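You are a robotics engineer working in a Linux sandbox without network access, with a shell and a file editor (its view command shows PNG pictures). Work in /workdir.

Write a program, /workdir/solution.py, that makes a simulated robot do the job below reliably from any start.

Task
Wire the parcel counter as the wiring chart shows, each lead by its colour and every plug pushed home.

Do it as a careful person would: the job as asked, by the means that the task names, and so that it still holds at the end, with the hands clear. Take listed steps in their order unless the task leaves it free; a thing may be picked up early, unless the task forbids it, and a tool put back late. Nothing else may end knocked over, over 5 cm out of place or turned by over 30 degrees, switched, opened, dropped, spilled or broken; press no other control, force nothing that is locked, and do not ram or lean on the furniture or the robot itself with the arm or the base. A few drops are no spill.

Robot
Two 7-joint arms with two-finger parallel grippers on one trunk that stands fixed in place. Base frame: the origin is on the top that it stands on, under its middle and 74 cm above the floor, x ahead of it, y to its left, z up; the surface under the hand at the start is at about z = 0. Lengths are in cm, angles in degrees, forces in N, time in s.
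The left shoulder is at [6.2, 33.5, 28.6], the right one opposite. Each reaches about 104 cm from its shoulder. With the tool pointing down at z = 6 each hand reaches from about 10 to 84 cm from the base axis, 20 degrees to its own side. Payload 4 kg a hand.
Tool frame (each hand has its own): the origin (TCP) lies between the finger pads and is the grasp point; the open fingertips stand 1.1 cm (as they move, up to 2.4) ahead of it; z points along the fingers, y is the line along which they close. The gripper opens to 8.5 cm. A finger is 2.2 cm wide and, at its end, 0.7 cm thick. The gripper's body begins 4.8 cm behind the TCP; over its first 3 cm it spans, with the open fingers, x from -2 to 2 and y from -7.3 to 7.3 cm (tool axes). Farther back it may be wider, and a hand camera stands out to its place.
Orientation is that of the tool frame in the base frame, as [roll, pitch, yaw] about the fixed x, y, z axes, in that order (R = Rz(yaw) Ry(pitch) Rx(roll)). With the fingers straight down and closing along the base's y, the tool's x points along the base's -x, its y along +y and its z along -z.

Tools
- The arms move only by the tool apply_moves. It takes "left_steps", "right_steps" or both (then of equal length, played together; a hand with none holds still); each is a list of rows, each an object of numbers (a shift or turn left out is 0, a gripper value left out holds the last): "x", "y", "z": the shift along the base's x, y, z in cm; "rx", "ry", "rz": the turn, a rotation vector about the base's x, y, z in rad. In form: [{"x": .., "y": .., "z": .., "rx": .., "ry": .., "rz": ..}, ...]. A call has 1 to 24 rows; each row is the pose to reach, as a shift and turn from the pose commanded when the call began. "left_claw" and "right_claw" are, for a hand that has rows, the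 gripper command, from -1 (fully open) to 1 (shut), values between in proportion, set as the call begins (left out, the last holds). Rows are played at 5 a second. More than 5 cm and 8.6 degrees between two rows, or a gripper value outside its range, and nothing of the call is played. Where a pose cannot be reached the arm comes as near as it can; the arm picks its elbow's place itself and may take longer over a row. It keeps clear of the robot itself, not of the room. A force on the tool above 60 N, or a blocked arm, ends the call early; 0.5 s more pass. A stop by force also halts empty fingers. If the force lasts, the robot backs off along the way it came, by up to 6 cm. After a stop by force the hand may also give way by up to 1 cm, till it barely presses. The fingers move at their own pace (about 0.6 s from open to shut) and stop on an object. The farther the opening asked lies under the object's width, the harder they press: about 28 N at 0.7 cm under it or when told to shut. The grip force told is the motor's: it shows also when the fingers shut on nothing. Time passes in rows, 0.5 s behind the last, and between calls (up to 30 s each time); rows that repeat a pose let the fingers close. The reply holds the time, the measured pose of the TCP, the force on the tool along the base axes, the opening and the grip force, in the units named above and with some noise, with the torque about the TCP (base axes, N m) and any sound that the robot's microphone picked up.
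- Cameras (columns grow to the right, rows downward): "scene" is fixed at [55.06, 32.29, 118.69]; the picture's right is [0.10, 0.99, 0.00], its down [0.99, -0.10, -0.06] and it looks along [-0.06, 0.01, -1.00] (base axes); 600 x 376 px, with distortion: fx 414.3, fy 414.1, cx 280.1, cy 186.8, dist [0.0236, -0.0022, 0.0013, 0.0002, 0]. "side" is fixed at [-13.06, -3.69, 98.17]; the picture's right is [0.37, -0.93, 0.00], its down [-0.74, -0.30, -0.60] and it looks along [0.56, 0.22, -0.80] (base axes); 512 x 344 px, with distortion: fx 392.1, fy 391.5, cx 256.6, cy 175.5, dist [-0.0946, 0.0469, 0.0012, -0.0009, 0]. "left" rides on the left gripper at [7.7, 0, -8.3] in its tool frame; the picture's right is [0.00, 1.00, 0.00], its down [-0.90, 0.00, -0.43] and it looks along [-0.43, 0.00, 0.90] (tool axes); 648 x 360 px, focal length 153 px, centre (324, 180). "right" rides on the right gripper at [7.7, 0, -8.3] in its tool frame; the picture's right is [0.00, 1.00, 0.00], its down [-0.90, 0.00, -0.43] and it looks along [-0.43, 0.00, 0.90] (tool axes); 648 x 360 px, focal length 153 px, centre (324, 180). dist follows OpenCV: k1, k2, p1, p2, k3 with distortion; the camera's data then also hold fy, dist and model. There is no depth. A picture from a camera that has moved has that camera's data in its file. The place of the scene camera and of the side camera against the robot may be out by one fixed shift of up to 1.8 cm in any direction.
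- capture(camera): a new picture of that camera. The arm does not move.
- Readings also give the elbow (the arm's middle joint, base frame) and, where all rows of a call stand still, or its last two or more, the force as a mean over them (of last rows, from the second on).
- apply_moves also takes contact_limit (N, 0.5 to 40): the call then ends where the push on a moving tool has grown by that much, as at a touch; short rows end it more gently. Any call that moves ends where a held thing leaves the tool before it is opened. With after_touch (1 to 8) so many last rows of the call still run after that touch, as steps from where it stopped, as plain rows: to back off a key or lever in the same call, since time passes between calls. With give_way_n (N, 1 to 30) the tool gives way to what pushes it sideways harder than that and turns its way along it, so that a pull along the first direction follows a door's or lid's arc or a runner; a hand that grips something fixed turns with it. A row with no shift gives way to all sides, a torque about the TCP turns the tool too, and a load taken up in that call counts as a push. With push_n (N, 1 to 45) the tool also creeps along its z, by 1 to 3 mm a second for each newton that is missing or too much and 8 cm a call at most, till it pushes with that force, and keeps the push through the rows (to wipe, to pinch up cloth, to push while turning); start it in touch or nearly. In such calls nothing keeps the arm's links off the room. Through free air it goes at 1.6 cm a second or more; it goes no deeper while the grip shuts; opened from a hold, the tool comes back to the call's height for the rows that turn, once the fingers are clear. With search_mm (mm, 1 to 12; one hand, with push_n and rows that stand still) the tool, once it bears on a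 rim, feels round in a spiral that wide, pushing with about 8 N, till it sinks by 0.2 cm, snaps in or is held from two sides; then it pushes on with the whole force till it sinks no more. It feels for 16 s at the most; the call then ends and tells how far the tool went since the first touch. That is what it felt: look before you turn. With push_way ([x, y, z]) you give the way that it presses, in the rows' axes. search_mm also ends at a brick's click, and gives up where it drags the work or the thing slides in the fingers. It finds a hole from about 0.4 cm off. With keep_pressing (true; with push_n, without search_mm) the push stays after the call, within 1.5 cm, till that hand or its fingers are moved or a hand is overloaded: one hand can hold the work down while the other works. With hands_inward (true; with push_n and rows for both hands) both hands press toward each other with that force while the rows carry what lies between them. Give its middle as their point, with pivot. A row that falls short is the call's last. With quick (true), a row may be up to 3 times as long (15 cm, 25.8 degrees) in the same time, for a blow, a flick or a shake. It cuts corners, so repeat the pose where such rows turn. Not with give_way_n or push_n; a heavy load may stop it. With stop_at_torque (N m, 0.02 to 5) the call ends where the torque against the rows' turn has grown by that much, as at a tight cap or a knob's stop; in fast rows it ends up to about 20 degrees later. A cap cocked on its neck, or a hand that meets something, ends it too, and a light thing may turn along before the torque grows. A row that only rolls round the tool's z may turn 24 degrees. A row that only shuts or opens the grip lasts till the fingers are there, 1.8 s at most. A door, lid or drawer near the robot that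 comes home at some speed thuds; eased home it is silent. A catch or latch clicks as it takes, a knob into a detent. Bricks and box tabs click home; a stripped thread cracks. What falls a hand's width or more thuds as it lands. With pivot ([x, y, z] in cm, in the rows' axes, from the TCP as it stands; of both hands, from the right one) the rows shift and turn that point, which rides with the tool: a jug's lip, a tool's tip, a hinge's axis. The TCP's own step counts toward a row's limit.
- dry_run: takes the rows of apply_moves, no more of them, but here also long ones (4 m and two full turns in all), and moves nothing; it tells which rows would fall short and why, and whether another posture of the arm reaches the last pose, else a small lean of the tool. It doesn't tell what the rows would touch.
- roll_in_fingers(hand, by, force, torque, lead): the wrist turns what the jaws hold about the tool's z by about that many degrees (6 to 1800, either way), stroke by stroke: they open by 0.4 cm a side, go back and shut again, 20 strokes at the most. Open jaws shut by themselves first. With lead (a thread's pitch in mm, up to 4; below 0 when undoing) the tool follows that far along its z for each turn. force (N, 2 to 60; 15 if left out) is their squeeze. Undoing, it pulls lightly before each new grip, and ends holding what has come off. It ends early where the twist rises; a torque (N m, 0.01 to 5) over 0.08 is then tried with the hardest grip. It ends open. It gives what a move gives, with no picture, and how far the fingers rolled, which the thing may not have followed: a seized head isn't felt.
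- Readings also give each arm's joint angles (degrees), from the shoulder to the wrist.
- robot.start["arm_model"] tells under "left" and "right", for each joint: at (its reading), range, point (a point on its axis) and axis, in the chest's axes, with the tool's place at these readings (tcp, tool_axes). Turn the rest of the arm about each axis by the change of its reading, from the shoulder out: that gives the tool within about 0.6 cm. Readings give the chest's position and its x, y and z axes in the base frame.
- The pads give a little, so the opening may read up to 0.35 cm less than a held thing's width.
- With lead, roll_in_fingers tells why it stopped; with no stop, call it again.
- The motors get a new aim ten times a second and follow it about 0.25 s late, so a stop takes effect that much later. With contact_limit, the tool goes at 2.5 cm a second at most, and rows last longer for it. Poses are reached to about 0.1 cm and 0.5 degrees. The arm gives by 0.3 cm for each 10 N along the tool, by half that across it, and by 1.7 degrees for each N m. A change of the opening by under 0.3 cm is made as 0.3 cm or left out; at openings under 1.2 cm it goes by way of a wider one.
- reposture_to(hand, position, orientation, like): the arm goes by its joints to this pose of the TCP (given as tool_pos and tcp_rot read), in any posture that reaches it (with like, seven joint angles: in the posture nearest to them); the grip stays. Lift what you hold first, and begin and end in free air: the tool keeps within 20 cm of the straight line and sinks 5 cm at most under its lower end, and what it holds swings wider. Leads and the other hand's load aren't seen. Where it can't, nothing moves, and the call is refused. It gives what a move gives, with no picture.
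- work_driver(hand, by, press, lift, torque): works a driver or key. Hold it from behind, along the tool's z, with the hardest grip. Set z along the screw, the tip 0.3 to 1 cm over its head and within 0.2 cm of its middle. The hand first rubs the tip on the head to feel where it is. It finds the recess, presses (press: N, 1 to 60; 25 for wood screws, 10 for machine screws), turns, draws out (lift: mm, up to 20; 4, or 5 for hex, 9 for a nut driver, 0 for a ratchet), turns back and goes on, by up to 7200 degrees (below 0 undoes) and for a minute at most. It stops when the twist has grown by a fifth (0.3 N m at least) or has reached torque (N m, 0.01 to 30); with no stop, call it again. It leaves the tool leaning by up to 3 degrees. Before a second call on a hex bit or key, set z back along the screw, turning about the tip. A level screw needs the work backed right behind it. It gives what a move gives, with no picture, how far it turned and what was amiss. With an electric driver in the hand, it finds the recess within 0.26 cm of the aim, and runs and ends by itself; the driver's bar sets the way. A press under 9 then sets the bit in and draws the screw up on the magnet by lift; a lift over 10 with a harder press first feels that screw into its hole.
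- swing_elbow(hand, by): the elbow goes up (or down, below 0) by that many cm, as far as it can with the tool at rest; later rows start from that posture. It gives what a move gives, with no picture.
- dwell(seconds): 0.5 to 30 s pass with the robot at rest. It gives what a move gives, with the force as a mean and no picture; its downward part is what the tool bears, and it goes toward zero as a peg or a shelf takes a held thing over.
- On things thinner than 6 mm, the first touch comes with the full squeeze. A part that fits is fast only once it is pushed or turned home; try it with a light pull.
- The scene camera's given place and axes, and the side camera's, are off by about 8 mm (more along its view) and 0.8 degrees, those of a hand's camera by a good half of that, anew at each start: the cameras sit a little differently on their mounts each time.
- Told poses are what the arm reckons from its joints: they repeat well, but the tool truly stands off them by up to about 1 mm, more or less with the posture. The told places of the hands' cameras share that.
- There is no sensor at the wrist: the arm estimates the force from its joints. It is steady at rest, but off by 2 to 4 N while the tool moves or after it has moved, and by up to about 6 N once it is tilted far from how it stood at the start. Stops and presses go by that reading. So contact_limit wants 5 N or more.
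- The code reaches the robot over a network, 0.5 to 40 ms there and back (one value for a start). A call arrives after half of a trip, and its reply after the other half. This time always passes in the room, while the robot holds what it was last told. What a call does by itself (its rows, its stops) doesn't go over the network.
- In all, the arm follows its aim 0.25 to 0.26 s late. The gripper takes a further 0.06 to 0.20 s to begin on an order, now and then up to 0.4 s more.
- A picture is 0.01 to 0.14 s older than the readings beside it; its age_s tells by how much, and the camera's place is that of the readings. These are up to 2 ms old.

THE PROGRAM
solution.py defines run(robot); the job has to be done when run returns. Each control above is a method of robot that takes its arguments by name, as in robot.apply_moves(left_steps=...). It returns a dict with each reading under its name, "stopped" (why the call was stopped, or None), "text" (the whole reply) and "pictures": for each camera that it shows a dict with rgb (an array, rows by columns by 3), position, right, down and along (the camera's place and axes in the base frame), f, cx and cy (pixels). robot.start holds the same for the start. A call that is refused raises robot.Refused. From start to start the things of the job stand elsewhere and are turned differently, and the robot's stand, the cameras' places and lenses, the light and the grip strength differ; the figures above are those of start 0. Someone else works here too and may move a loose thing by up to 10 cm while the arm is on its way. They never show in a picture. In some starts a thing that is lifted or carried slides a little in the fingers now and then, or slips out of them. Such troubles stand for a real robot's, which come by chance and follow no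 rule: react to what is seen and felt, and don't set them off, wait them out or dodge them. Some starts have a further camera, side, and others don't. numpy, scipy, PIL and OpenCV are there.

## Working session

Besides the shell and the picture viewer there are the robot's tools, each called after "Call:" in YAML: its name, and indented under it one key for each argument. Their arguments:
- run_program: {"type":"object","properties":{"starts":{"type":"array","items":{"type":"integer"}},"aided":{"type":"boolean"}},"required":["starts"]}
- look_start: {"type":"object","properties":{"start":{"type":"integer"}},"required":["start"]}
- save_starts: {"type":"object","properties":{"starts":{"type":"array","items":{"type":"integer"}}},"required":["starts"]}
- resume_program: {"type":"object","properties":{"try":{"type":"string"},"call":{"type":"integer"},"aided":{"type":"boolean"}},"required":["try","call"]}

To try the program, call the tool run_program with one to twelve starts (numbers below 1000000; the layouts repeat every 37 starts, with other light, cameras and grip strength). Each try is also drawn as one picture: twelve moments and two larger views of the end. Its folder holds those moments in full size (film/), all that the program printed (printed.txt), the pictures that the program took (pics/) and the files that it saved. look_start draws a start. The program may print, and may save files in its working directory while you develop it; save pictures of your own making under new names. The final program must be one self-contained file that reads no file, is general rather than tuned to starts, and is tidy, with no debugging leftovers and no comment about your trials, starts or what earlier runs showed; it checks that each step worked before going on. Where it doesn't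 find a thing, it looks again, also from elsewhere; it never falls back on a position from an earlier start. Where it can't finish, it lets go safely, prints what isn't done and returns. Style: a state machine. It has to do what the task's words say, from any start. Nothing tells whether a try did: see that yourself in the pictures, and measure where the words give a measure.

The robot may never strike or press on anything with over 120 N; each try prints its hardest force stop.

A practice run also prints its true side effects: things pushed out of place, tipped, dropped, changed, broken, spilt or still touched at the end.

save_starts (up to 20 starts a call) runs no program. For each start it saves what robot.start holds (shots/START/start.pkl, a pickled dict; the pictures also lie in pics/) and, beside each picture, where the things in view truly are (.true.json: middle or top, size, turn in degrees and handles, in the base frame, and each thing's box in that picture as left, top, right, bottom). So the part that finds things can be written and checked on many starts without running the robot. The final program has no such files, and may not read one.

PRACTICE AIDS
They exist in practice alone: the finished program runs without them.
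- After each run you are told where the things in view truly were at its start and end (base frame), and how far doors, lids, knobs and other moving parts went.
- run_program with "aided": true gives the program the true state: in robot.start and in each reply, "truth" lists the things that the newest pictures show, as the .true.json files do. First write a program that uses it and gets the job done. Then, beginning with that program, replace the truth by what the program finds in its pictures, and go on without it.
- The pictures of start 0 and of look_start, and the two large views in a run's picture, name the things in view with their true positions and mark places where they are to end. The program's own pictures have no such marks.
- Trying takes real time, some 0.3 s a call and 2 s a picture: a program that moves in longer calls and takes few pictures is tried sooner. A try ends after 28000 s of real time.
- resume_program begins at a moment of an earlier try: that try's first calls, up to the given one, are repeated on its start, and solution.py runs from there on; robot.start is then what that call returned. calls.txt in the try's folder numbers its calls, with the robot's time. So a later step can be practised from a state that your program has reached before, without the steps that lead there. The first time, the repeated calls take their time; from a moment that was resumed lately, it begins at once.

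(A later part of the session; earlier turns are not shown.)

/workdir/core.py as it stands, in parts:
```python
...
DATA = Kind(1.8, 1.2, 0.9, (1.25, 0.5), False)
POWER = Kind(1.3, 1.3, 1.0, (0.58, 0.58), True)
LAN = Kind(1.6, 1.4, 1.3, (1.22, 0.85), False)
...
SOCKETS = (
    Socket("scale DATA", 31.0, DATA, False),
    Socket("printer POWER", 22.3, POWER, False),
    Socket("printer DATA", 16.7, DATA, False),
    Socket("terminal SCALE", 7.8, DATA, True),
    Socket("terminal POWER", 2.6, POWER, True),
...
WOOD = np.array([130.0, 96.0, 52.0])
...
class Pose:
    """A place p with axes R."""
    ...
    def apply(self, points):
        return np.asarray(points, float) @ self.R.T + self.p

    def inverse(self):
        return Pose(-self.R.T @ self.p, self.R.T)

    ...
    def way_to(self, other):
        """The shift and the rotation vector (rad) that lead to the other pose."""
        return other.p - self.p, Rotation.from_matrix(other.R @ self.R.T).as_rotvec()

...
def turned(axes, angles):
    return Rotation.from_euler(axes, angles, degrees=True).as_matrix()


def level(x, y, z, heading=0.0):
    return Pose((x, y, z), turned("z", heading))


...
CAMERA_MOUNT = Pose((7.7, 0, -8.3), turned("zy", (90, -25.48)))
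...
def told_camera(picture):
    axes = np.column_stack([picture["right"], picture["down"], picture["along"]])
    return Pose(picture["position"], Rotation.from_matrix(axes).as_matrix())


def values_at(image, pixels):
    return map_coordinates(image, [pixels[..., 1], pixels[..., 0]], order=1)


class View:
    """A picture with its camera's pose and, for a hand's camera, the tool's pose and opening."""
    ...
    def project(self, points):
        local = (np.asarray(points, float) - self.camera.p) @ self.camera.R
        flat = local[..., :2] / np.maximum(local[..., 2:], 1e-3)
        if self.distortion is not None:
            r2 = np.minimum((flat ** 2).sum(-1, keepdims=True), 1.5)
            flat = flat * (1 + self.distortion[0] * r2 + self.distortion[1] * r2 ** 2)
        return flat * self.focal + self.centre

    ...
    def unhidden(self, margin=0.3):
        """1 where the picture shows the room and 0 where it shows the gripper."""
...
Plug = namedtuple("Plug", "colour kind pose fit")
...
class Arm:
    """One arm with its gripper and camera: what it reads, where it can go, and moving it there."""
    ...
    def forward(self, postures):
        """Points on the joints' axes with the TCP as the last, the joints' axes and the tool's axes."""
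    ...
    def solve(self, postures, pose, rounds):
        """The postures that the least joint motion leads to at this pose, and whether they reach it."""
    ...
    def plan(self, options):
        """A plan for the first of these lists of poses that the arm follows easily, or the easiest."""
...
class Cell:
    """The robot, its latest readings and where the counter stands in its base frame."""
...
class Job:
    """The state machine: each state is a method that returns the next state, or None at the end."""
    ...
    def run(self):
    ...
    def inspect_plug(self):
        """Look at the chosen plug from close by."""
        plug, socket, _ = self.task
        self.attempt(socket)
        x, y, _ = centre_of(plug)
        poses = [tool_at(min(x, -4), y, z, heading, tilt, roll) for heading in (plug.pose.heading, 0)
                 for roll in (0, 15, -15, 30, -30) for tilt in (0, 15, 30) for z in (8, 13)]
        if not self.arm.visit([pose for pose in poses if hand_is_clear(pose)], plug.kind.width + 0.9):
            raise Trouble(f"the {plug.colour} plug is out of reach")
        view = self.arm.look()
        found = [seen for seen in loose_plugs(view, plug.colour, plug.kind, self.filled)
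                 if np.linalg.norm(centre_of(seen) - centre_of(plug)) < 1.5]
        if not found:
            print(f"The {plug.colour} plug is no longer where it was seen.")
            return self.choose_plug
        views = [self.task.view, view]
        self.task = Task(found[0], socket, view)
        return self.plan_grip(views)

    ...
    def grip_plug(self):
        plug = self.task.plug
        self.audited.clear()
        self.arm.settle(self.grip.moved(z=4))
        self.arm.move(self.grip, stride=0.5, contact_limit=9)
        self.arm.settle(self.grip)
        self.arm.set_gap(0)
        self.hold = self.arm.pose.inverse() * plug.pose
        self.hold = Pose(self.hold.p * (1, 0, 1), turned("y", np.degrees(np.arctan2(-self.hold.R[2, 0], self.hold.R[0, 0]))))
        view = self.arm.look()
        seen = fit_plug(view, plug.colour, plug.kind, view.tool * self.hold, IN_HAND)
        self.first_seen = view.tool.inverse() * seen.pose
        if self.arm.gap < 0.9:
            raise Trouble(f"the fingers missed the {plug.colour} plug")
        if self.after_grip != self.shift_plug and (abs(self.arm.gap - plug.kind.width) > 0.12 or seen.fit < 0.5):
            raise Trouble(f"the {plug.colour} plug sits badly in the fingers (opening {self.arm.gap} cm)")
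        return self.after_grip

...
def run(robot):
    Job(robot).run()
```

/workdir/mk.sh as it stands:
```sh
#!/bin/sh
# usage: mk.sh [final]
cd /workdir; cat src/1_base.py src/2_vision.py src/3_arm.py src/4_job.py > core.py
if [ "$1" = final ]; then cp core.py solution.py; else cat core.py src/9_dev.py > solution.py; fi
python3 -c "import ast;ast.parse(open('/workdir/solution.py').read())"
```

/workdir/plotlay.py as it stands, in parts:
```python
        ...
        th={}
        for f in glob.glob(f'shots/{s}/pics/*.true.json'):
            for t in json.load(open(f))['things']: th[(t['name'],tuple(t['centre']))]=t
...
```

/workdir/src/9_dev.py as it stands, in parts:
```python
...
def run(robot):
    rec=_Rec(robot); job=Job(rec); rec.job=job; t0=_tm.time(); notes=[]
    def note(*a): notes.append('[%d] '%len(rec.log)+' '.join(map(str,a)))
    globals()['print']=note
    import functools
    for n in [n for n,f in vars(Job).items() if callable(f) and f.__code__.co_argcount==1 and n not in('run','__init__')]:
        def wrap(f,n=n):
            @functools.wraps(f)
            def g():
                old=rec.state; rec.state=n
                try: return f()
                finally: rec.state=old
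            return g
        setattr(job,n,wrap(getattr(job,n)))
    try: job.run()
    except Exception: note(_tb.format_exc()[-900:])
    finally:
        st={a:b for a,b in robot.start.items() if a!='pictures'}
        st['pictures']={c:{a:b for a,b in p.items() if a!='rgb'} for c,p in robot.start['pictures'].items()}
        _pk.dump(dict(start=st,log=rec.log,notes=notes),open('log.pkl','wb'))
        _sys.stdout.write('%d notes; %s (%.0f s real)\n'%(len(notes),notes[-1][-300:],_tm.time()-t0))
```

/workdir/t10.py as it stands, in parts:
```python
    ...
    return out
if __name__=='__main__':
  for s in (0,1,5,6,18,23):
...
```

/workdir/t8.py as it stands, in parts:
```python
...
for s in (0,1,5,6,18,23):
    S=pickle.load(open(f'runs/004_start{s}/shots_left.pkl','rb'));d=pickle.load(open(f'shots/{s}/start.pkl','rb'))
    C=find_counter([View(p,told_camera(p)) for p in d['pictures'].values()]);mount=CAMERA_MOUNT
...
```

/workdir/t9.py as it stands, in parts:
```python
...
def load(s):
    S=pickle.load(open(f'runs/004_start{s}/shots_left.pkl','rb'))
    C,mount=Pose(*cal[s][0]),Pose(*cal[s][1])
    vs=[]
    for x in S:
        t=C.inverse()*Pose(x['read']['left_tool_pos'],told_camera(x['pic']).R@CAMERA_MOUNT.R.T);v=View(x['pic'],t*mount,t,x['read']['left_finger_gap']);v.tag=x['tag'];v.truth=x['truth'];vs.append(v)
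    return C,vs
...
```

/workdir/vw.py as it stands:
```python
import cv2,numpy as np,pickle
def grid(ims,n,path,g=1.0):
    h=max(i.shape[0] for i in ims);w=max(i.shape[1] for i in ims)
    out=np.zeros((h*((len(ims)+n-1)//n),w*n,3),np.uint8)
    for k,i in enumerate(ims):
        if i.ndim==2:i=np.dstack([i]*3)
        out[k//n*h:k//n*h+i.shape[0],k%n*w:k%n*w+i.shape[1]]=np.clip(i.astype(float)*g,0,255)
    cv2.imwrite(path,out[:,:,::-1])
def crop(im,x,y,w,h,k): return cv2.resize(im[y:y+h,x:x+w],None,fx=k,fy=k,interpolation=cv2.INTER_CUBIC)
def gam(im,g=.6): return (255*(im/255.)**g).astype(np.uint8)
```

Call:
run_program:
  starts: [0]
  aided: true

```text
start 0: the program ran to its end; ended at 0 s after 0 calls; force stops 0; side effects: none; picture: runs/006_start0/film.png
truly, at the start (base frame, cm): yellow lead middle [58.1, 58.8, 0.4]; yellow plug middle [68.2, 54.6, 0.6], turned -125.0 degrees; yellow plug middle [64.7, 50.2, 0.6], turned -128.0 degrees; red lead middle [51.8, 51.6, 0.3]; red plug middle [60.2, 44.7, 0.7], turned -146.0 degrees; red plug middle [55.6, 41.4, 0.7], turned -145.0 degrees; green lead middle [40.8, 39.3, 0.4]; green plug middle [49.9, 33.6, 0.6], turned -134.0 degrees; green plug middle [46.0, 29.7, 0.6], turned -135.0 degrees; blue lead middle [34.2, 36.6, 0.3]; blue plug middle [40.0, 27.2, 0.7], turned -162.0 degrees; blue plug middle [34.7, 25.7, 0.7], turned -163.0 degrees; orange lead middle [19.0, 18.0, 0.3]; orange plug middle [24.3, 8.4, 0.7], turned -166.0 degrees; orange plug middle [18.9, 7.0, 0.7], turned -165.0 degrees
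truly, at the end (base frame, cm): yellow lead middle [58.1, 58.8, 0.4]; yellow plug middle [68.2, 54.6, 0.6], turned -125.0 degrees; yellow plug middle [64.7, 50.2, 0.6], turned -128.0 degrees; red lead middle [51.8, 51.6, 0.3]; red plug middle [60.2, 44.7, 0.7], turned -146.0 degrees; red plug middle [55.6, 41.4, 0.7], turned -145.0 degrees; green lead middle [40.8, 39.3, 0.4]; green plug middle [49.9, 33.6, 0.6], turned -134.0 degrees; green plug middle [46.0, 29.7, 0.6], turned -135.0 degrees; blue lead middle [34.2, 36.6, 0.3]; blue plug middle [40.0, 27.2, 0.7], turned -162.0 degrees; blue plug middle [34.7, 25.7, 0.7], turned -163.0 degrees; orange lead middle [19.0, 18.0, 0.3]; orange plug middle [24.3, 8.4, 0.7], turned -166.0 degrees; orange plug middle [18.9, 7.0, 0.7], turned -165.0 degrees
1 notes; state = state()
  File "solution.py", line 1293, in g
    try: return f()
                ~^^
  File "solution.py", line 953, in locate_counter
    self.arm = self.arm_for(SOCKETS[-1].y)
               ~~~~~~~~~~~~^^^^^^^^^^^^^^^
TypeError: Job.arm_for() takes 0 positional arguments but 1 was given
 (3 s real)
```

```bash
cd /workdir && sed -i "s/f.__code__.co_argcount==1 and n not in('run','__init__')/f.__code__.co_argcount==1 and n not in('run','__init__','arm_for')/" src/9_dev.py && ./mk.sh && python3 - <<'E'
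import pickle,json,glob
d=pickle.load(open('/workdir/shots/5/start.pkl','rb'))
print([k for k in d]); print(glob.glob('/workdir/shots/5/*/*'))
t=json.load(open(glob.glob('/workdir/shots/5/pics/*scene*true.json')[0]))
print(str(t)[:900])
print(d['arm_model']['left']['range'],d['arm_model']['right']['range'])
E
```

```text
['stopped', 'text', 't', 'left_tool_pos', 'left_tcp_rot', 'left_contact_force', 'left_moment', 'left_finger_gap', 'left_finger_force', 'left_joint angles', 'left_elbow', 'right_tool_pos', 'right_tcp_rot', 'right_contact_force', 'right_moment', 'right_finger_gap', 'right_finger_force', 'right_joint angles', 'right_elbow', 'chest position', 'chest axes', 'pictures', 'arm_model']
['/workdir/shots/5/pics/000_scene.png', '/workdir/shots/5/pics/000_left.json', '/workdir/shots/5/pics/000_left.png', '/workdir/shots/5/pics/000_side.true.json', '/workdir/shots/5/pics/000_scene.json', '/workdir/shots/5/pics/000_scene.true.json', '/workdir/shots/5/pics/000_right.true.json', '/workdir/shots/5/pics/000_right.png', '/workdir/shots/5/pics/000_left.true.json', '/workdir/shots/5/pics/000_side.json', '/workdir/shots/5/pics/000_right.json', '/workdir/shots/5/pics/000_side.png']
{'time_s': 0.0, 'things': [{'name': 'yellow lead', 'centre': [23.2, 22.5, 0.3], 'corners': [[17.5, 19.8, 0.2], [30.3, 17.2, 0.6], [32.1, 22.5, 0.6], [20.0, 28.1, 0.2]], 'top_z': 0.6, 'box': [210, 184, 261, 198]}, {'name': 'yellow plug', 'centre': [34.1, 21.8, 0.6], 'size': [1.8, 1.2, 4.5], 'yaw': -109.0, 'tilt': 90, 'foot_top_z': [0.0, 1.2], 'box': [261, 186, 277, 192]}, {'name': 'yellow plug', 'centre': [32.2, 16.5, 0.6], 'size': [1.8, 1.2, 4.5], 'yaw': -109.0, 'tilt': 90, 'foot_top_z': [0.0, 1.2], 'box': [257, 191, 273, 197]}, {'name': 'red lead', 'centre': [21.8, -0.9, 0.3], 'corners': [[16.0, 2.2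, 0.2], [18.3, -6.2, 0.2], [30.5, -2.5, 0.7], [29.7, 3.0, 0.7]], 'top_z': 0.7, 'box': [201, 211, 266, 230]}, {'name': 'red plug', 'centre': [31.7, 3.3, 0.7], 'size': [1.3, 1.3, 4.6], 'yaw': -81.0, 'tilt': 90, 'foot_top_z': [0.0, 1.3], 'box': [260, 207, 277, 213]}, {'name': 'red plug', 'centre
[[-175.0, 175.0], [-126.0, 126.0], [-175.0, 175.0], [2.0, 145.0], [-175.0, 175.0], [-117.0, 117.0], [-175.0, 175.0]] [[-175.0, 175.0], [-126.0, 126.0], [-175.0, 175.0], [2.0, 145.0], [-175.0, 175.0], [-117.0, 117.0], [-175.0, 175.0]]
```

```bash
cd /workdir && cat > mock.py <<'E'
import core,pickle,json,glob,time,sys,os,traceback
from core import *
np.set_printoptions(precision=2,suppress=True,linewidth=190)
KIND=dict(yellow=DATA,red=POWER,green=DATA,blue=LAN,orange=LAN)
NAMES=dict(y='yellow',r='red',g='green',b='blue',o='orange')
real_find=core.find_counter
def layout(s):
    f=f'shots/{s}/layout.pkl'
    d=pickle.load(open(f'shots/{s}/start.pkl','rb'))
    if not os.path.exists(f):
        C=real_find([View(p,told_camera(p)) for p in d['pictures'].values()]);P=[]
        for g in glob.glob(f'shots/{s}/pics/*.true.json'):
            for t in json.load(open(g))['things']:
                if t['name'].endswith(' plug'):
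                    col=t['name'].split()[0];k=KIND[col];p=level(*t['centre'],t['yaw']+90)*Pose(((3.6+k.nose)/2-k.nose,0,0))
                    if all(np.linalg.norm(p.p-q[1])>.5 for q in P):P.append((col,p.p,p.R))
        pickle.dump(((C.p,C.R),P),open(f,'wb'))
    C,P=pickle.load(open(f,'rb'))
    return d,Pose(*C),[[c,Pose(p,R)] for c,p,R in P]
class Mock:
    class Refused(Exception):pass
    def __init__(s,n):
        s.start,s.C,s.plugs=layout(n);s.r=dict(s.start);s.cell=Cell(s);s.arms={a.side:a for a in s.cell.arms};s.held={};s.t=0;s.n=Counter();s.ev=[];s.home=set();s.worst=[1,'']
        for i,c in enumerate(KIND):
            have=[p for k,p in s.plugs if k==c]
            if not have: have=[s.C*level(-10,34-17*i,KIND[c].height/2)];s.plugs.append([c,have[0]]);s.ev.append('synth')
            if len(have)==1:s.plugs.append([c,have[0]*Pose((0,-5.5,0))]);s.ev.append('synth')
    def set(s,side,q):
        pts,_,R=s.arms[side].forward(q);s.r=dict(s.r);s.r[side+'_joint angles']=q[0].tolist();s.r[side+'_tool_pos']=pts[0,-1].tolist();s.r[side+'_tcp_rot']=Rotation.from_matrix(R[0]).as_euler('xyz',degrees=True).tolist();s.cell.readings=s.r
        if side in s.held:i,h=s.held[side];s.plugs[i][1]=s.arms[side].pose*h
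    def apply_moves(s,**k):
        s.n['move']+=1;side='left' if 'left_steps' in k else 'right';a=s.arms[side];p0=a.pose;rows=k[side+'_steps'];s.r['text']=''
        if not 1<=len(rows)<=24: raise s.Refused('rows %d'%len(rows))
        if side+'_claw' in k:
            g=(1-k[side+'_claw'])*8.5/2
            if g>.5:s.held.pop(side,None)
            else:
                for i,(c,p) in enumerate(s.plugs):
                    if np.linalg.norm(p.apply((-1.5,0,0))-p0.apply((0,0,2)))<2.2:s.held[side]=(i,p0.inverse()*p);g=KIND[c].width
            s.r[side+'_finger_gap']=g
        last=p0
        for r in rows:
            p=Pose(p0.p+(r['x'],r['y'],r['z']),Rotation.from_rotvec((r['rx'],r['ry'],r['rz'])).as_matrix()@p0.R)
            d,w=last.way_to(p);last=p
            if np.linalg.norm(d)>5 or np.linalg.norm(w)>.15:raise s.Refused('long row')
            q,ok=a.solve(a.posture,p,5);lo,hi=a.model['range'].T
            if (q<lo).any() or (q>hi).any():s.ev.append('LIMIT');q=np.clip(q,lo,hi)
            s.set(side,q);s.t+=.2
            if side in s.held and k.get('contact_limit',0)>20 and (s.C.inverse()*s.plugs[s.held[side][0]][1]).p[0]>0:s.r['text']='heard: snap';s.home.add(s.held[side][0]);break
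        s.t+=.5;return s.r
    def reposture_to(s,hand,position,orientation,like):
        s.n['rep']+=1;q,ok=s.arms[hand].solve(np.array([like]),Pose(position,turned('xyz',orientation)),9);s.set(hand,q);s.t+=2;return s.r
    def capture(s,camera):
        s.n['pic']+=1;c=s.arms[camera].pose*CAMERA_MOUNT
        return dict(pictures={camera:dict(rgb=np.tile(WOOD,(360,648,1)),position=c.p,right=c.R[:,0],down=c.R[:,1],along=c.R[:,2],f=153,cx=324,cy=180)})
def test(n,verbose=False):
    m=Mock(n);Ci=m.C.inverse()
    core.find_counter=lambda v:m.C;core.mount_error=lambda *a:Pose();core.counter_error=lambda v:(m.ev.append('sv%d'%len(v)),Pose())[1]
    core.chart_colours=lambda v:dict(zip(SOCKETS,[NAMES[c] for c in 'yrgyrgbboo']))
    def vis(v,p):
        px=v.project(p.p);return 0<px[0]<647 and 0<px[1]<359 and abs(p.p[1]-v.camera.p[1])<1.2*v.camera.p[2]
    core.loose_plugs=lambda v,c,k,f:[Plug(c,k,Ci*p,1) for i,(cc,p) in enumerate(m.plugs) if cc==c and i not in m.home and vis(v,Ci*p) and values_at(v.unhidden(),v.project((Ci*p).apply((-1.4,0,0)))[None])[0]>0]
    def fp(v,c,k,g,f):
        p=min([Ci*p for cc,p in m.plugs if cc==c],key=lambda p:np.linalg.norm(p.p-g.p));return Plug(c,k,p,float(np.linalg.norm(p.p-g.p)<1))
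    core.fit_plug=fp
    core.View.share=lambda s,c:np.zeros((360,648),np.float32)
    core.print=lambda *a:m.ev.append(' '.join(map(str,a)))
    if not hasattr(Arm,'_begin'):Arm._begin=Arm.begin
    def begin(a,plan,gap=None):
        st=[f.name for f in traceback.extract_stack() if f.name in vars(Job) or f.name=='park'][-1]
        if verbose or plan.ease<.5 or plan.postures or (st=='plan_grip' and plan.option):m.ev.append('%s:%s%s o%d e%.2f%s'%(a.side[0].upper(),st[:6],SOCKETS.index(job.task.socket) if job.task else '',plan.option,plan.ease,'*'*bool(plan.postures)))
        a._begin(plan,gap)
    Arm.begin=begin
    t0=time.time();job=Job(m)
    try:job.run()
    except Exception:m.ev.append(traceback.format_exc()[-700:])
    print(n,m.C.p[:2].round(),round(m.C.heading),dict(m.n),'t%.0f cpu%.0f'%(m.t,time.time()-t0),' | '.join(m.ev)[:None if verbose else 900],flush=True)
if __name__=='__main__':
    for n in sys.argv[1:]:test(int(n.strip('v')),'v' in n)
E
python3 mock.py 0v 5v
```

```text
0 [54. 25.] -46 {'move': 132, 'pic': 75, 'rep': 17} t268 cpu5 L:calibr o1 e0.74 | L:survey o2 e1.00 | L:survey o1 e0.75 | L:survey o1 e1.00 | L:survey o0 e1.00 | L:survey o0 e1.00 | L:survey o0 e1.00 | sv6 | L:read_c o0 e1.00 | L:choose o2 e0.61 | L:inspec9 o12 e0.98 | L:plan_g9 o2 e1.00* | L:choose9 o0 e0.73 | L:inspec7 o0 e1.00* | L:plan_g7 o0 e1.00* | L:choose7 o0 e1.00 | L:inspec6 o0 e1.00 | L:plan_g6 o0 e0.79 | L:choose6 o0 e1.00 | L:inspec8 o0 e1.00 | L:plan_g8 o2 e1.00 | L:choose8 o0 e1.00 | L:inspec5 o0 e1.00 | L:plan_g5 o0 e0.85 | L:choose5 o0 e0.68 | L:inspec0 o0 e1.00* | L:plan_g0 o0 e1.00 | L:choose0 o0 e1.00 | L:inspec1 o0 e1.00 | L:plan_g1 o0 e1.00 | L:choose1 o0 e1.00 | L:inspec3 o0 e1.00 | L:plan_g3 o0 e1.00 | L:choose3 o0 e1.00 | L:inspec4 o0 e1.00 | L:plan_g4 o0 e1.00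 | L:choose4 o0 e1.00 | L:inspec2 o0 e1.00 | L:plan_g2 o0 e1.00 | L:check_0 o0 e1.00 | L:check_1 o0 e1.00 | L:check_3 o0 e1.00 | L:check_4 o0 e1.00 | L:check_5 o0 e1.00 | L:check_6 o0 e1.00 | L:check_7 o0 e0.66 | L:check_8 o0 e0.99* | L:check_9 o0 e0.71 | L:finish9 o0 e1.00* | LIMIT | LIMIT | LIMIT | finish: the left arm fell short of its goal | Every plug is home.
5 [ 41. -19.] 0 {'move': 161, 'rep': 61, 'pic': 89} t404 cpu7 L:park o4 e0.62 | R:calibr o0 e1.00* | R:survey o2 e1.00* | R:survey o2 e0.75* | R:survey o2 e1.00 | R:survey o1 e0.74 | R:survey o0 e1.00* | LIMIT | LIMIT | LIMIT | LIMIT | survey_sockets: the right arm fell short of its goal | R:survey o2 e1.00* | R:survey o2 e0.93 | R:survey o2 e1.00 | R:survey o0 e0.93 | R:survey o0 e1.00 | R:survey o0 e1.00 | sv6 | R:read_c o0 e1.00 | R:choose o0 e1.00* | R:inspec9 o0 e1.00 | R:plan_g9 o0 e0.83 | R:choose9 o0 e0.98 | R:inspec8 o0 e1.00 | R:plan_g8 o2 e0.83 | R:choose8 o0 e1.00* | R:inspec7 o0 e1.00 | R:plan_g7 o2 e0.84 | R:choose7 o0 e0.74 | R:inspec6 o1 e1.00 | R:plan_g6 o2 e0.41* | R:choose6 o4 e0.69 | R:inspec5 o0 e1.00 | R:plan_g5 o0 e0.94 | R:choose5 o0 e1.00* | R:inspec1 o0 e0.82 | R:plan_g1 o0 e1.00 | R:choose1 o0 e0.99 | R:inspec4 o1 e0.65 | R:plan_g4 o0 e1.00* | R:choose4 o0 e1.00 | R:inspec2 o0 e1.00 | R:plan_g2 o0 e0.87 | R:choose2 o0 e1.00 | R:park0 o0 e1.00 | L:calibr0 o1 e0.91 | L:choose0 o0 e1.00 | L:inspec0 o0 e0.77 | L:plan_g0 o0 e0.66* | LIMIT | L:choose0 o0 e1.00* | L:inspec3 o9 e0.91 | L:plan_g3 o0 e0.11* | LIMIT | L:check_0 o0 e1.00 | L:check_1 o0 e1.00 | L:check_2 o0 e1.00 | L:park4 o4 e0.69 | R:check_4 o0 e1.00 | R:check_5 o0 e1.00 | R:check_6 o0 e1.00 | R:check_7 o0 e0.97* | R:check_8 o0 e1.00 | R:check_9 o0 e0.73 | R:finish9 o0 e1.00* | LIMIT | LIMIT | Every plug is home.
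```

Call:
run_program:
  starts: [0]
  aided: true

```text
start 0: the program ran to its end; ended at 736 s after 534 calls; force stops 0; side effects: none; picture: runs/007_start0/film.png
truly, at the start (base frame, cm): yellow lead middle [58.1, 58.8, 0.4]; yellow plug middle [68.2, 54.6, 0.6], turned -125.0 degrees; yellow plug middle [64.7, 50.2, 0.6], turned -128.0 degrees; red lead middle [51.8, 51.6, 0.3]; red plug middle [60.2, 44.7, 0.7], turned -146.0 degrees; red plug middle [55.6, 41.4, 0.7], turned -145.0 degrees; green lead middle [40.8, 39.3, 0.4]; green plug middle [49.9, 33.6, 0.6], turned -134.0 degrees; green plug middle [46.0, 29.7, 0.6], turned -135.0 degrees; blue lead middle [34.2, 36.6, 0.3]; blue plug middle [40.0, 27.2, 0.7], turned -162.0 degrees; blue plug middle [34.7, 25.7, 0.7], turned -163.0 degrees; orange lead middle [19.0, 18.0, 0.3]; orange plug middle [24.3, 8.4, 0.7], turned -166.0 degrees; orange plug middle [18.9, 7.0, 0.7], turned -165.0 degrees
truly, at the end (base frame, cm): yellow lead middle [60.9, 46.0, 1.5]; yellow plug middle [75.8, 47.3, 3.0], turned -135.0 degrees; yellow plug middle [59.3, 31.0, 3.1], turned -138.0 degrees; red lead middle [55.5, 41.0, 1.2]; red plug middle [69.6, 41.1, 3.1], turned -135.0 degrees; red plug middle [55.7, 27.2, 3.0], turned -135.0 degrees; green lead middle [50.9, 36.1, 1.5]; green plug middle [65.7, 37.2, 3.0], turned -135.0 degrees; green plug middle [52.0, 23.5, 3.0], turned -135.0 degrees; blue lead middle [39.0, 24.9, 1.4]; blue plug middle [48.5, 19.7, 3.0], turned -135.0 degrees; blue plug middle [41.6, 13.2, 3.1], turned -136.0 degrees; orange lead middle [25.8, 12.1, 1.4]; orange plug middle [37.2, 8.5, 3.0], turned -135.0 degrees; orange plug middle [29.8, 1.2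, 3.1], turned -133.0 degrees
40 notes; [534] Not done, no plug is home in: terminal SCALE, terminal POWER, router LAN, modem LAN (767 s real)
```

View /workdir/runs/007_start0/film.png

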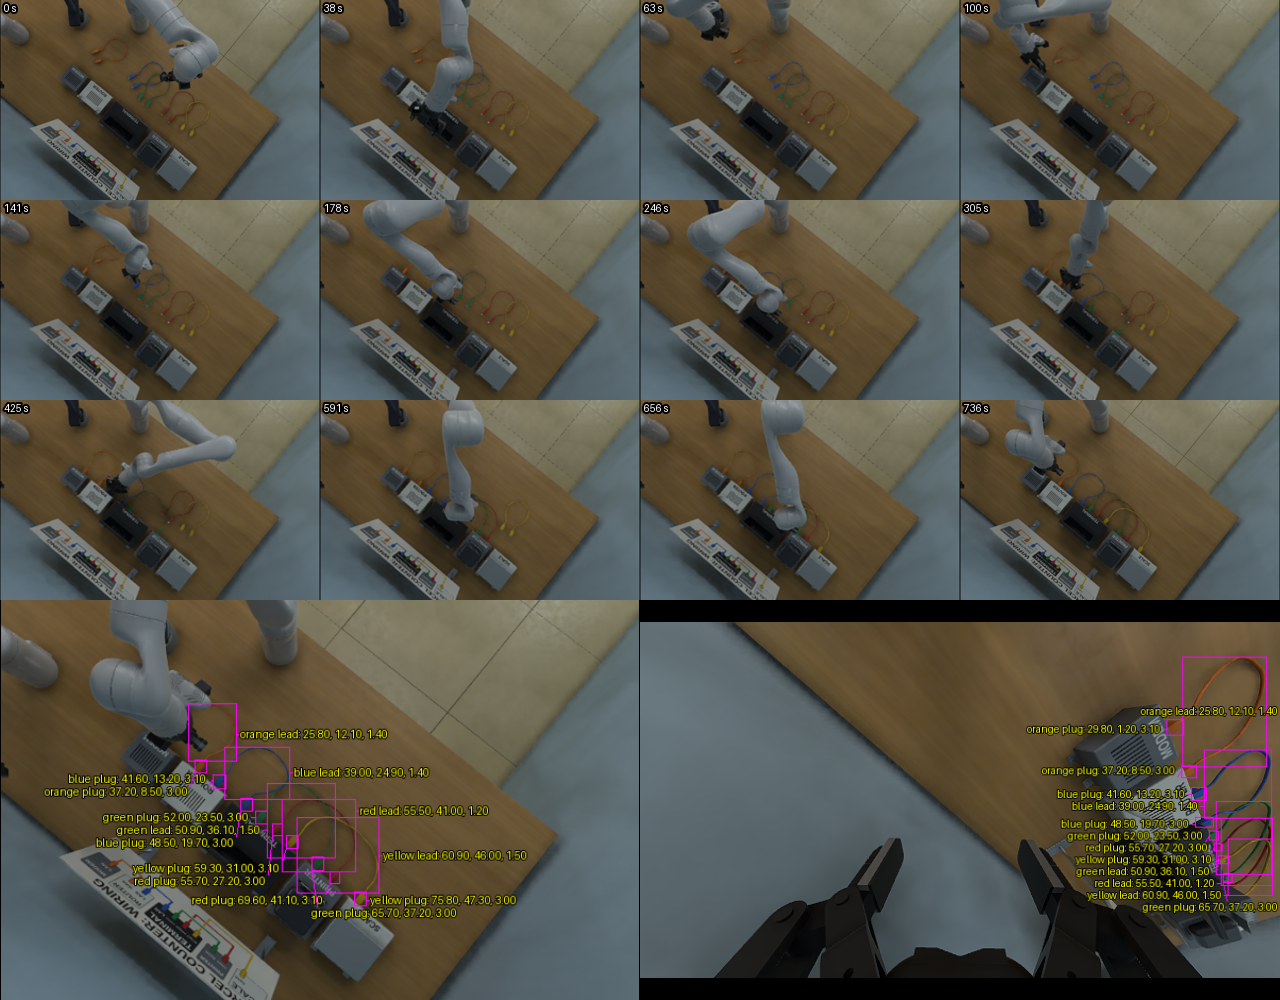

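```bash
cd /workdir && ls runs/007_start0 runs/007_start0/pics | head -20; cat > lg.py <<'E'
from core import *
from vw import *
import pickle,sys,glob,json,os
np.set_printoptions(precision=2,suppress=True,linewidth=190)
KIND=dict(yellow=DATA,red=POWER,green=DATA,blue=LAN,orange=LAN)
NAMES=dict(y='yellow',r='red',g='green',b='blue',o='orange');WIRING=[NAMES[c] for c in 'yrgyrgbboo']
def true_plugs(C,truth):
    out=[]
    for t in truth or []:
        if t['name'].endswith(' plug'):
            col=t['name'].split()[0];k=KIND[col]
            p=level(*t['centre'],t['yaw']+90)*Pose(((3.6+k.nose)/2-k.nose,0,0))
            out.append(Plug(col,k,C.inverse()*p,t.get('tilt')))
    return out
class Log:
    def __init__(s,n):
        s.dir=glob.glob(f'runs/{n}*')[0];d=pickle.load(open(s.dir+'/log.pkl','rb'));s.start,s.log,s.notes=d['start'],d['log'],d['notes']
        s.pics=sorted([p for p in glob.glob(s.dir+'/pics/*.png') if '/000_' not in p],key=lambda p:int(os.path.basename(p).split('_')[0]));r=s.start;k=0
        for i,e in enumerate(s.log):
            e['i']=i;e['before']=r
            if e['name']=='capture':e['pic']=s.pics[k] if k<len(s.pics) else None;k+=1
            elif 'reply' in e:r=e['reply']
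            e['read']=r
    def tool(s,i,key='read'):
        e=s.log[i];j=e['job'];return Pose(*j['counter']).inverse()*Pose(e[key][j['side']+'_tool_pos'],turned('xyz',e[key][j['side']+'_tcp_rot']))
    def force(s,i,key='read'):
        e=s.log[i];j=e['job'];return j['counter'][1].T@e[key][j['side']+'_contact_force']
    def view(s,i):
        e=s.log[i];j=e['job'];side=j['side'];C=Pose(*j['counter']);p=dict(e['reply']['pictures'][side]);p['rgb']=cv2.imread(e['pic'])[:,:,::-1]
        tool=Pose(s.tool(i).p,C.R.T@told_camera(p).R@CAMERA_MOUNT.R.T);v=View(p,tool*Pose(*j['mount']),tool,e['read'][side+'_finger_gap']);v.truth=true_plugs(C,e['reply'].get('truth'));return v
    def caps(s,state): return [i for i,e in enumerate(s.log) if e['name']=='capture' and e['state']==state]
    def show(s,a,b):
        for e in s.log[a:b]:
            i=e['i'];j=e['job'];t=s.tool(i);r=e['read'];sd=j['side']
            print(i,sd[0],e['state'],j['socket'],e['name'][:5],{k:(len(v) if 'steps' in k else round(v,2) if isinstance(v,float) else v) for k,v in e['args'].items() if k not in('position','orientation','like','hand','camera','push_way')},
              *(() if e['name']=='capture' else (t.p,'h%.0f'%t.heading,'F',s.force(i).round(),r[sd+'_finger_gap'],r['stopped'] or '',e.get('refused',''),[l for l in r['text'].splitlines() if l.startswith('heard')] or '')))
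if __name__=='__main__':
    L=Log(sys.argv[1])
    if len(sys.argv)>2:L.show(int(sys.argv[2]),int(sys.argv[3]))
    else:print('\n'.join(n[:170] for n in L.notes))
E
python3 lg.py 007
```

```text
runs/007_start0:
calls.txt
film
film.png
log.pkl
pics
printed.txt
solution.py

runs/007_start0/pics:
000_left.json
000_left.png
000_right.json
000_right.png
000_scene.json
000_scene.png
000_side.json
000_side.png
004_left.json
004_left.png
[60] release_plug: the left arm fell short of its goal
[70] grip_plug: stopped in row 8 (left hand): the force on the tool changed by as much as was asked; the commanded pose now lies on the row's line, as far along as the to
[98] release_plug: the left arm fell short of its goal
[148] The orange plug is no longer where it was seen.
[170] The orange plug is no longer where it was seen.
[174] The orange plug is no longer where it was seen.
[203] inspect_plug: no grip was found for the blue plug
[209] inspect_plug: no grip was found for the blue plug
[215] inspect_plug: no grip was found for the blue plug
[221] inspect_plug: no grip was found for the blue plug
[227] inspect_plug: no grip was found for the blue plug
[240] The orange plug is no longer where it was seen.
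[255] shift_plug: the left arm fell short of its goal
[258] lay_down: the left arm fell short of its goal
[275] shift_plug: the left arm fell short of its goal
[293] shift_plug: the left arm fell short of its goal
[300] The orange plug is no longer where it was seen.
[313] shift_plug: the left arm fell short of its goal
[320] The orange plug is no longer where it was seen.
[367] release_plug: the left arm fell short of its goal
[394] The red plug is no longer where it was seen.
[398] The red plug is no longer where it was seen.
[402] The red plug is no longer where it was seen.
[406] The blue plug is no longer where it was seen.
[410] The red plug is no longer where it was seen.
[414] The red plug is no longer where it was seen.
[418] The blue plug is no longer where it was seen.
[458] release_plug: the left arm fell short of its goal
[464] The yellow plug is no longer where it was seen.
[468] The yellow plug is no longer where it was seen.
[472] The yellow plug is no longer where it was seen.
[476] The yellow plug is no longer where it was seen.
[480] The yellow plug is no longer where it was seen.
[484] The yellow plug is no longer where it was seen.
[488] The yellow plug is no longer where it was seen.
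[492] The red plug is no longer where it was seen.
[496] The yellow plug is no longer where it was seen.
[500] The red plug is no longer where it was seen.
[513] shift_plug: the left arm fell short of its goal
[534] Not done, no plug is home in: terminal SCALE, terminal POWER, router LAN, modem LAN
```

```bash
cd /workdir && python3 lg.py 007 46 72; python3 lg.py 007 92 99; python3 - <<'E'
from lg import *
L=Log('007')
for i in (57,):print(L.log[i]['reply']['text'][:1200])
E
ls runs/007_start0/pics | wc -l; tail -3 runs/007_start0/calls.txt | cut -c1-200
```

```text
46 l grip_plug 9 apply {'left_steps': 2} [-13.59 -37.45   6.68] h-31 F [ 1. -1. -0.] 2.48   
47 l grip_plug 9 apply {'left_steps': 9, 'contact_limit': 9} [-13.55 -37.5    2.62] h-31 F [-0. -0. -0.] 2.48   
48 l grip_plug 9 apply {'left_steps': 2} [-13.53 -37.49   2.63] h-31 F [ 0. -1. -1.] 2.48   
49 l grip_plug 9 apply {'left_steps': 2} [-13.6  -37.43   2.55] h-31 F [ 0. -1. -0.] 2.48   
50 l grip_plug 9 apply {'left_steps': 4, 'left_claw': 1.0} [-13.59 -37.45   2.61] h-31 F [ 1. -0.  1.] 1.58   
51 l grip_plug 9 captu {}
52 l carry_plug 9 apply {'left_steps': 12} [ -4.2  -33.99   4.85] h-0 F [-0.  0.  0.] 1.58   
53 l aim_plug 9 captu {}
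54 l push_plug 9 apply {'left_steps': 3} [ -3.26 -34.03   4.95] h0 F [ 1.  0. -0.] 1.58   
55 l push_plug 9 apply {'left_steps': 2} [ -3.27 -34.03   4.94] h0 F [ 1.  0. -0.] 1.58   
56 l push_plug 9 apply {'left_steps': 2} [ -3.19 -33.94   4.83] h0 F [-1.  0. -0.] 1.58   
57 l push_plug 9 apply {'left_steps': 23, 'contact_limit': 30.0} [ -1.63 -34.06   4.91] h-0 F [-24.  -0.   7.] 1.58   ['heard: snap']
58 l let_go 9 apply {'left_steps': 4, 'left_claw': 0.39} [ -1.65 -34.06   4.91] h-0 F [-1. -0. -1.] 2.59   
59 l let_go 9 apply {'left_steps': 6} [ -0.44 -34.05  10.45] h-0 F [ 0. -1. -1.] 2.59   
60 l let_go 9 apply {'left_steps': 4, 'left_claw': 0.39} [ -0.45 -34.06  10.44] h-0 F [ 0. -1. -1.] 2.59   
61 l let_go 9 apply {'left_steps': 6} [ -0.47 -33.98  15.92] h-0 F [ 0.  0. -0.] 2.59   
62 l choose_plug 9 apply {'left_steps': 5, 'left_claw': 0.29} [ -8.01 -24.01  19.05] h-0 F [ 0.  0. -1.] 2.99   
63 l choose_plug 9 captu {}
64 l inspect_plug 9 apply {'left_steps': 6, 'left_claw': 0.41} [ -3.97 -35.18   8.02] h1 F [-1. -0. -0.] 2.48   
65 l inspect_plug 9 captu {}
66 l inspect_plug 9 apply {'left_steps': 5} [ -1.9  -35.36   7.27] h1 F [ 0. -2. -0.] 2.48   
67 l grip_plug 9 apply {'left_steps': 2} [ -1.9  -35.3    7.25] h1 F [ 1. -1.  0.] 2.48   
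68 l grip_plug 9 apply {'left_steps': 2} [ -1.95 -35.24   7.28] h1 F [ 1. -1.  1.] 2.48   
69 l grip_plug 9 apply {'left_steps': 8, 'contact_limit': 9} [ -1.92 -35.05   4.06] h2 F [1. 2. 3.] 2.56 stopped in row 8 (left hand): the force on the tool changed by as much as was asked; the commanded pose now lies on the row's line, as far along as the tool got  
70 l let_go 9 apply {'left_steps': 4, 'left_claw': 0.39} [ -1.92 -35.07   4.05] h2 F [2. 4. 3.] 2.56   
71 l let_go 9 apply {'left_steps': 6} [ -1.96 -35.33   9.6 ] h2 F [ 1. -1.  2.] 2.48   
92 l push_plug 7 apply {'left_steps': 3} [ -3.48 -17.33   5.02] h0 F [ 0. -0.  0.] 1.58   
93 l push_plug 7 apply {'left_steps': 2} [ -3.55 -17.21   5.04] h-0 F [ 0. -0.  0.] 1.58   
94 l push_plug 7 apply {'left_steps': 2} [ -3.5  -17.32   5.03] h0 F [ 0. -1. -1.] 1.58   
95 l push_plug 7 apply {'left_steps': 23, 'contact_limit': 30.0} [ -1.75 -17.31   5.13] h0 F [-22.  -2.   7.] 1.58   ['heard: snap']
96 l let_go 7 apply {'left_steps': 4, 'left_claw': 0.39} [ -1.77 -17.31   5.13] h0 F [ 1. -2. -0.] 2.59   
97 l let_go 7 apply {'left_steps': 6} [ -0.7  -17.22  10.61] h-0 F [ 0. -0. -1.] 2.59   
98 l let_go 7 apply {'left_steps': 4, 'left_claw': 0.39} [ -0.72 -17.21  10.58] h-0 F [-0. -0. -1.] 2.59   
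t: 87.8
left_tool_pos: [29.75, 1.43, 4.91]
left_tcp_rot: [179.6, -1.6, 135.2]
left_contact_force: [-17.4, 16.6, 6.9]
left_moment: [-0.14, 0.46, 0.1]
left_finger_gap: 1.58
left_finger_force: 27.1
left_joint angles: [20.8, 47.0, -49.2, 112.8, 49.8, 46.5, 125.4]
left_elbow: [34.71, 22.9, 57.59]
right_tool_pos: [37.38, -33.51, 24.4]
right_tcp_rot: [-180.0, 0.0, -179.9]
right_contact_force: [-0.8, -0.4, -0.5]
right_moment: [0.05, -0.15, -0.02]
right_finger_gap: 8.53
right_finger_force: 0.0
right_joint angles: [-118.2, -33.5, -82.0, 112.1, -34.3, 75.9, -132.7]
right_elbow: [16.29, -11.59, 63.29]
left joints allow a turn about the tool's z of: [60.0, -360.0]
chest position: [0.01, -0.0, 28.57]
chest axes: [[1.0, 0.0, 0.0001], [0.0, 1.0, 0.0], [-0.0001, 0.0, 1.0]]
heard: snap
300
532 733.0 s apply_moves
533 735.2 s reposture_to
534 736.1 s apply_moves
```

```bash
cd /workdir && cat > t12.py <<'E'
from lg import *
L=Log(sys.argv[1])
def meas(r,s='left'): return Pose(r[s+'_tool_pos'],turned('xyz',r[s+'_tcp_rot']))
cmd=meas(L.start)
for e in L.log[:int(sys.argv[3])]:
    if e['name']=='capture' or 'reply' not in e:continue
    a=e['args'];R=e['job']['counter'][1];old=cmd
    if e['name']=='reposture_to':cmd=Pose(a['position'],turned('xyz',a['orientation']))
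    else:
        r=a['left_steps'][-1];cmd=Pose(cmd.p+(r['x'],r['y'],r['z']),Rotation.from_rotvec((r['rx'],r['ry'],r['rz'])).as_matrix()@cmd.R)
    d,w=cmd.way_to(meas(e['reply']))
    if e['i']>=int(sys.argv[2]):print(e['i'],e['state'][:6],e['name'][:3],(cmd.p-old.p)@R,'e',d@R,np.degrees(w@R).round(1),(e['reply']['stopped'] or '')[:20])
    if e['reply']['stopped']:cmd=meas(e['reply'])
E
python3 t12.py 007 18 100
```

```text
19 survey app [ -0.02 -26.97  -6.04] e [-0.05 -0.07  0.01] [0.2 0.1 0.1] 
21 survey app [ 0.05 10.44  0.02] e [ 0.01 -0.01 -0.03] [0.1 0.  0.1] 
23 survey app [-0.06 10.35  0.04] e [-0.07  0.05  0.03] [ 0.  -0.1 -0.1] 
25 survey app [ 0.08 10.34 -0.06] e [-0.05 -0.03 -0.01] [ 0.1  0.  -0. ] 
27 survey app [-0.02 10.48  0.04] e [-0.01 -0.05 -0.03] [ 0.2  0.2 -0.1] 
29 survey app [-0.04 10.42  0.02] e [-0.   -0.02 -0.07] [ 0.   0.1 -0.2] 
31 read_c app [ 15.88 -29.72  27.04] e [-0.04 -0.03  0.03] [ 0.  -0.1  0.2] 
33 choose app [-16.96 -12.78 -17.1 ] e [-0.01  0.03 -0.01] [0.1 0.  0.1] 
35 inspec app [ -5.37 -20.83 -10.96] e [-0.08 -0.06  0.01] [0.2 0.1 0.2] 
37 inspec app [ 0.8  -0.29 19.98] e [-0.03 -0.06  0.04] [ 0.1 -0.1  0.1] 
38 inspec rep [-0.56  0.11 -1.33] e [-0.01 -0.01  0.03] [-0.1  0.1  0.2] 
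39 inspec rep [-0.39  0.08 -0.92] e [ 0.02 -0.03 -0.02] [ 0.   0.1 -0.2] 
40 inspec rep [-0.17 -0.01 -0.38] e [-0.02 -0.04  0.02] [-0.1  0.1 -0.2] 
41 inspec rep [ 0.1  -0.08  0.21] e [ 0.01 -0.02 -0.  ] [ 0.  -0.1 -0.1] 
42 inspec rep [ 0.37 -0.08  0.86] e [ 0.01 -0.03 -0.01] [ 0.1  0.1 -0.2] 
43 inspec rep [0.61 0.02 1.57] e [-0.04  0.01 -0.02] [-0.  0. -0.] 
44 inspec app [ -0.97   0.35 -21.37] e [-0.01 -0.01  0.01] [ 0.2 -0.   0. ] 
45 grip_p app [-0.04  0.02 -0.03] e [-0.06 -0.01 -0.07] [0.  0.  0.1] 
46 grip_p app [0.05 0.   0.08] e [-0.07  0.02 -0.  ] [-0.3 -0.1  0.1] 
47 grip_p app [ 0.01 -0.03 -4.07] e [-0.04 -0.    0.01] [-0.2  0.3  0.2] 
48 grip_p app [-0.03  0.02 -0.01] e [ 0.01 -0.01  0.03] [-0.1 -0.   0.2] 
49 grip_p app [-0.04  0.01 -0.02] e [-0.02  0.03 -0.03] [-0.1 -0.4  0.3] 
50 grip_p app [0. 0. 0.] e [-0.01  0.02  0.03] [-0.   0.1  0.2] 
52 carry_ app [9.36 3.45 2.3 ] e [ 0.02  0.03 -0.03] [ 0.2 -0.2 -0.3] 
54 push_p app [ 0.97 -0.01  0.06] e [-0.01  0.    0.01] [ 0.1 -0.1 -0.2] 
55 push_p app [ 0.03  0.03 -0.04] e [-0.05 -0.03  0.04] [-0.   0.  -0.1] 
56 push_p app [ 0.04  0.04 -0.03] e [-0.02  0.02 -0.04] [-0.1  0.1 -0. ] 
57 push_p app [ 2.76 -0.06  0.08] e [-1.22 -0.04 -0.04] [ 0.3  1.5 -0.2] 
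58 let_go app [0. 0. 0.] e [-1.24 -0.04 -0.04] [ 0.3  1.5 -0.2] 
59 let_go app [0.  0.  5.5] e [-0.03 -0.03 -0.  ] [ 0.1  0.1 -0.1] 
60 let_go app [0. 0. 0.] e [-0.03 -0.04 -0.01] [ 0.1  0.1 -0.1] 
61 let_go app [0.  0.  5.5] e [-0.05  0.04 -0.03] [ 0.1  0.1 -0.2] 
62 choose app [-7.53  9.98  3.08] e [-0.06  0.03  0.02] [ 0.2  0.1 -0.2] 
64 inspec app [  4.01 -11.16 -11.05] e [-0.03  0.02  0.04] [0. 0. 0.] 
66 inspec app [ 2.04 -0.12 -0.73] e [-0.01 -0.03  0.02] [ 0.1 -0.  -0.1] 
67 grip_p app [-0.03  0.05  0.02] e [ 0.02 -0.03 -0.03] [ 0.2 -0.1 -0.1] 
68 grip_p app [-0.03 -0.01  0.04] e [-0.    0.04 -0.04] [ 0.   0.2 -0.2] 
69 grip_p app [ 0.02 -0.07 -3.99] e [0.01 0.3  0.72] [ 0.2 -0.   0.2] stopped in row 8 (le
70 let_go app [0. 0. 0.] e [-0.   -0.03 -0.01] [ 0.1 -0.   0. ] 
71 let_go app [0.  0.  5.5] e [-0.04 -0.28  0.04] [-0.2  0.1 -0.1] 
72 choose app [-6.04 11.33  9.4 ] e [-0.01 -0.3   0.08] [-0.2 -0.2 -0.4] 
74 inspec app [-0.    0.    8.96] e [-0.01 -0.27  0.07] [-0.2 -0.4 -0.4] 
75 inspec rep [-1.56  2.05 -0.87] e [ 0.01 -0.04  0.03] [-0.   0.2 -0.2] 
76 inspec rep [-1.54  2.29 -0.42] e [0.04 0.01 0.05] [ 0.1  0.  -0. ] 
77 inspec rep [-1.47  2.19  0.04] e [-0.02 -0.02 -0.05] [ 0.3 -0.1 -0. ] 
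78 inspec rep [-1.38  2.12  0.46] e [0.03 0.06 0.05] [-0.2  0.1  0.1] 
79 inspec rep [-1.3   2.09  0.87] e [-0.02  0.02 -0.02] [ 0.1  0.3 -0.2] 
80 inspec app [ -0.26  -0.18 -19.98] e [-0.02 -0.   -0.  ] [ 0.  -0.   0.1] 
82 inspec app [ 0.32  0.19 19.98] e [-0.1   0.01 -0.02] [ 0.1 -0.4  0.1] 
83 inspec rep [-0.48  0.06  1.29] e [ 0.    0.03 -0.02] [-0.3  0.1 -0.1] 
84 inspec rep [ 0.24  0.32 -1.28] e [-0.03 -0.06 -0.02] [ 0.3 -0.1 -0.3] 
85 inspec app [ -0.41  -0.21 -21.24] e [-0.   -0.04 -0.02] [ 0.   0.2 -0.1] 
86 grip_p app [-0.02 -0.03 -0.  ] e [-0.   -0.02 -0.02] [ 0. -0.  0.] 
87 grip_p app [-0.   -0.02 -4.  ] e [-0.03 -0.03 -0.02] [ 0.1 -0.2  0.2] 
88 grip_p app [0. 0. 0.] e [-0.03 -0.03 -0.01] [ 0.1 -0.2  0.2] 
90 carry_ app [11.36 -4.44  2.3 ] e [-0.04 -0.04  0.01] [ 0.   0.2 -0.1] 
92 push_p app [ 1.01  0.03 -0.02] e [-0.02 -0.09 -0.02] [0.2 0.1 0.2] 
93 push_p app [-0.02  0.05  0.03] e [-0.06 -0.01 -0.03] [-0.3  0.  -0.1] 
94 push_p app [ 0.04 -0.07  0.01] e [-0.06 -0.05 -0.05] [-0.1 -0.1  0.1] 
95 push_p app [2.79 0.03 0.02] e [-1.1  -0.07  0.03] [-0.2  1.1  0.4] 
96 let_go app [0. 0. 0.] e [-1.12 -0.07  0.03] [-0.2  1.1  0.3] 
97 let_go app [0.  0.  5.5] e [-0.05  0.02  0.01] [ 0.   0.  -0.1] 
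98 let_go app [0. 0. 0.] e [-0.07  0.02 -0.02] [ 0.   0.  -0.1] 
99 let_go app [0.  0.  5.5] e [-0.06 -0.03  0.02] [ 0.   0.  -0.1] 
```

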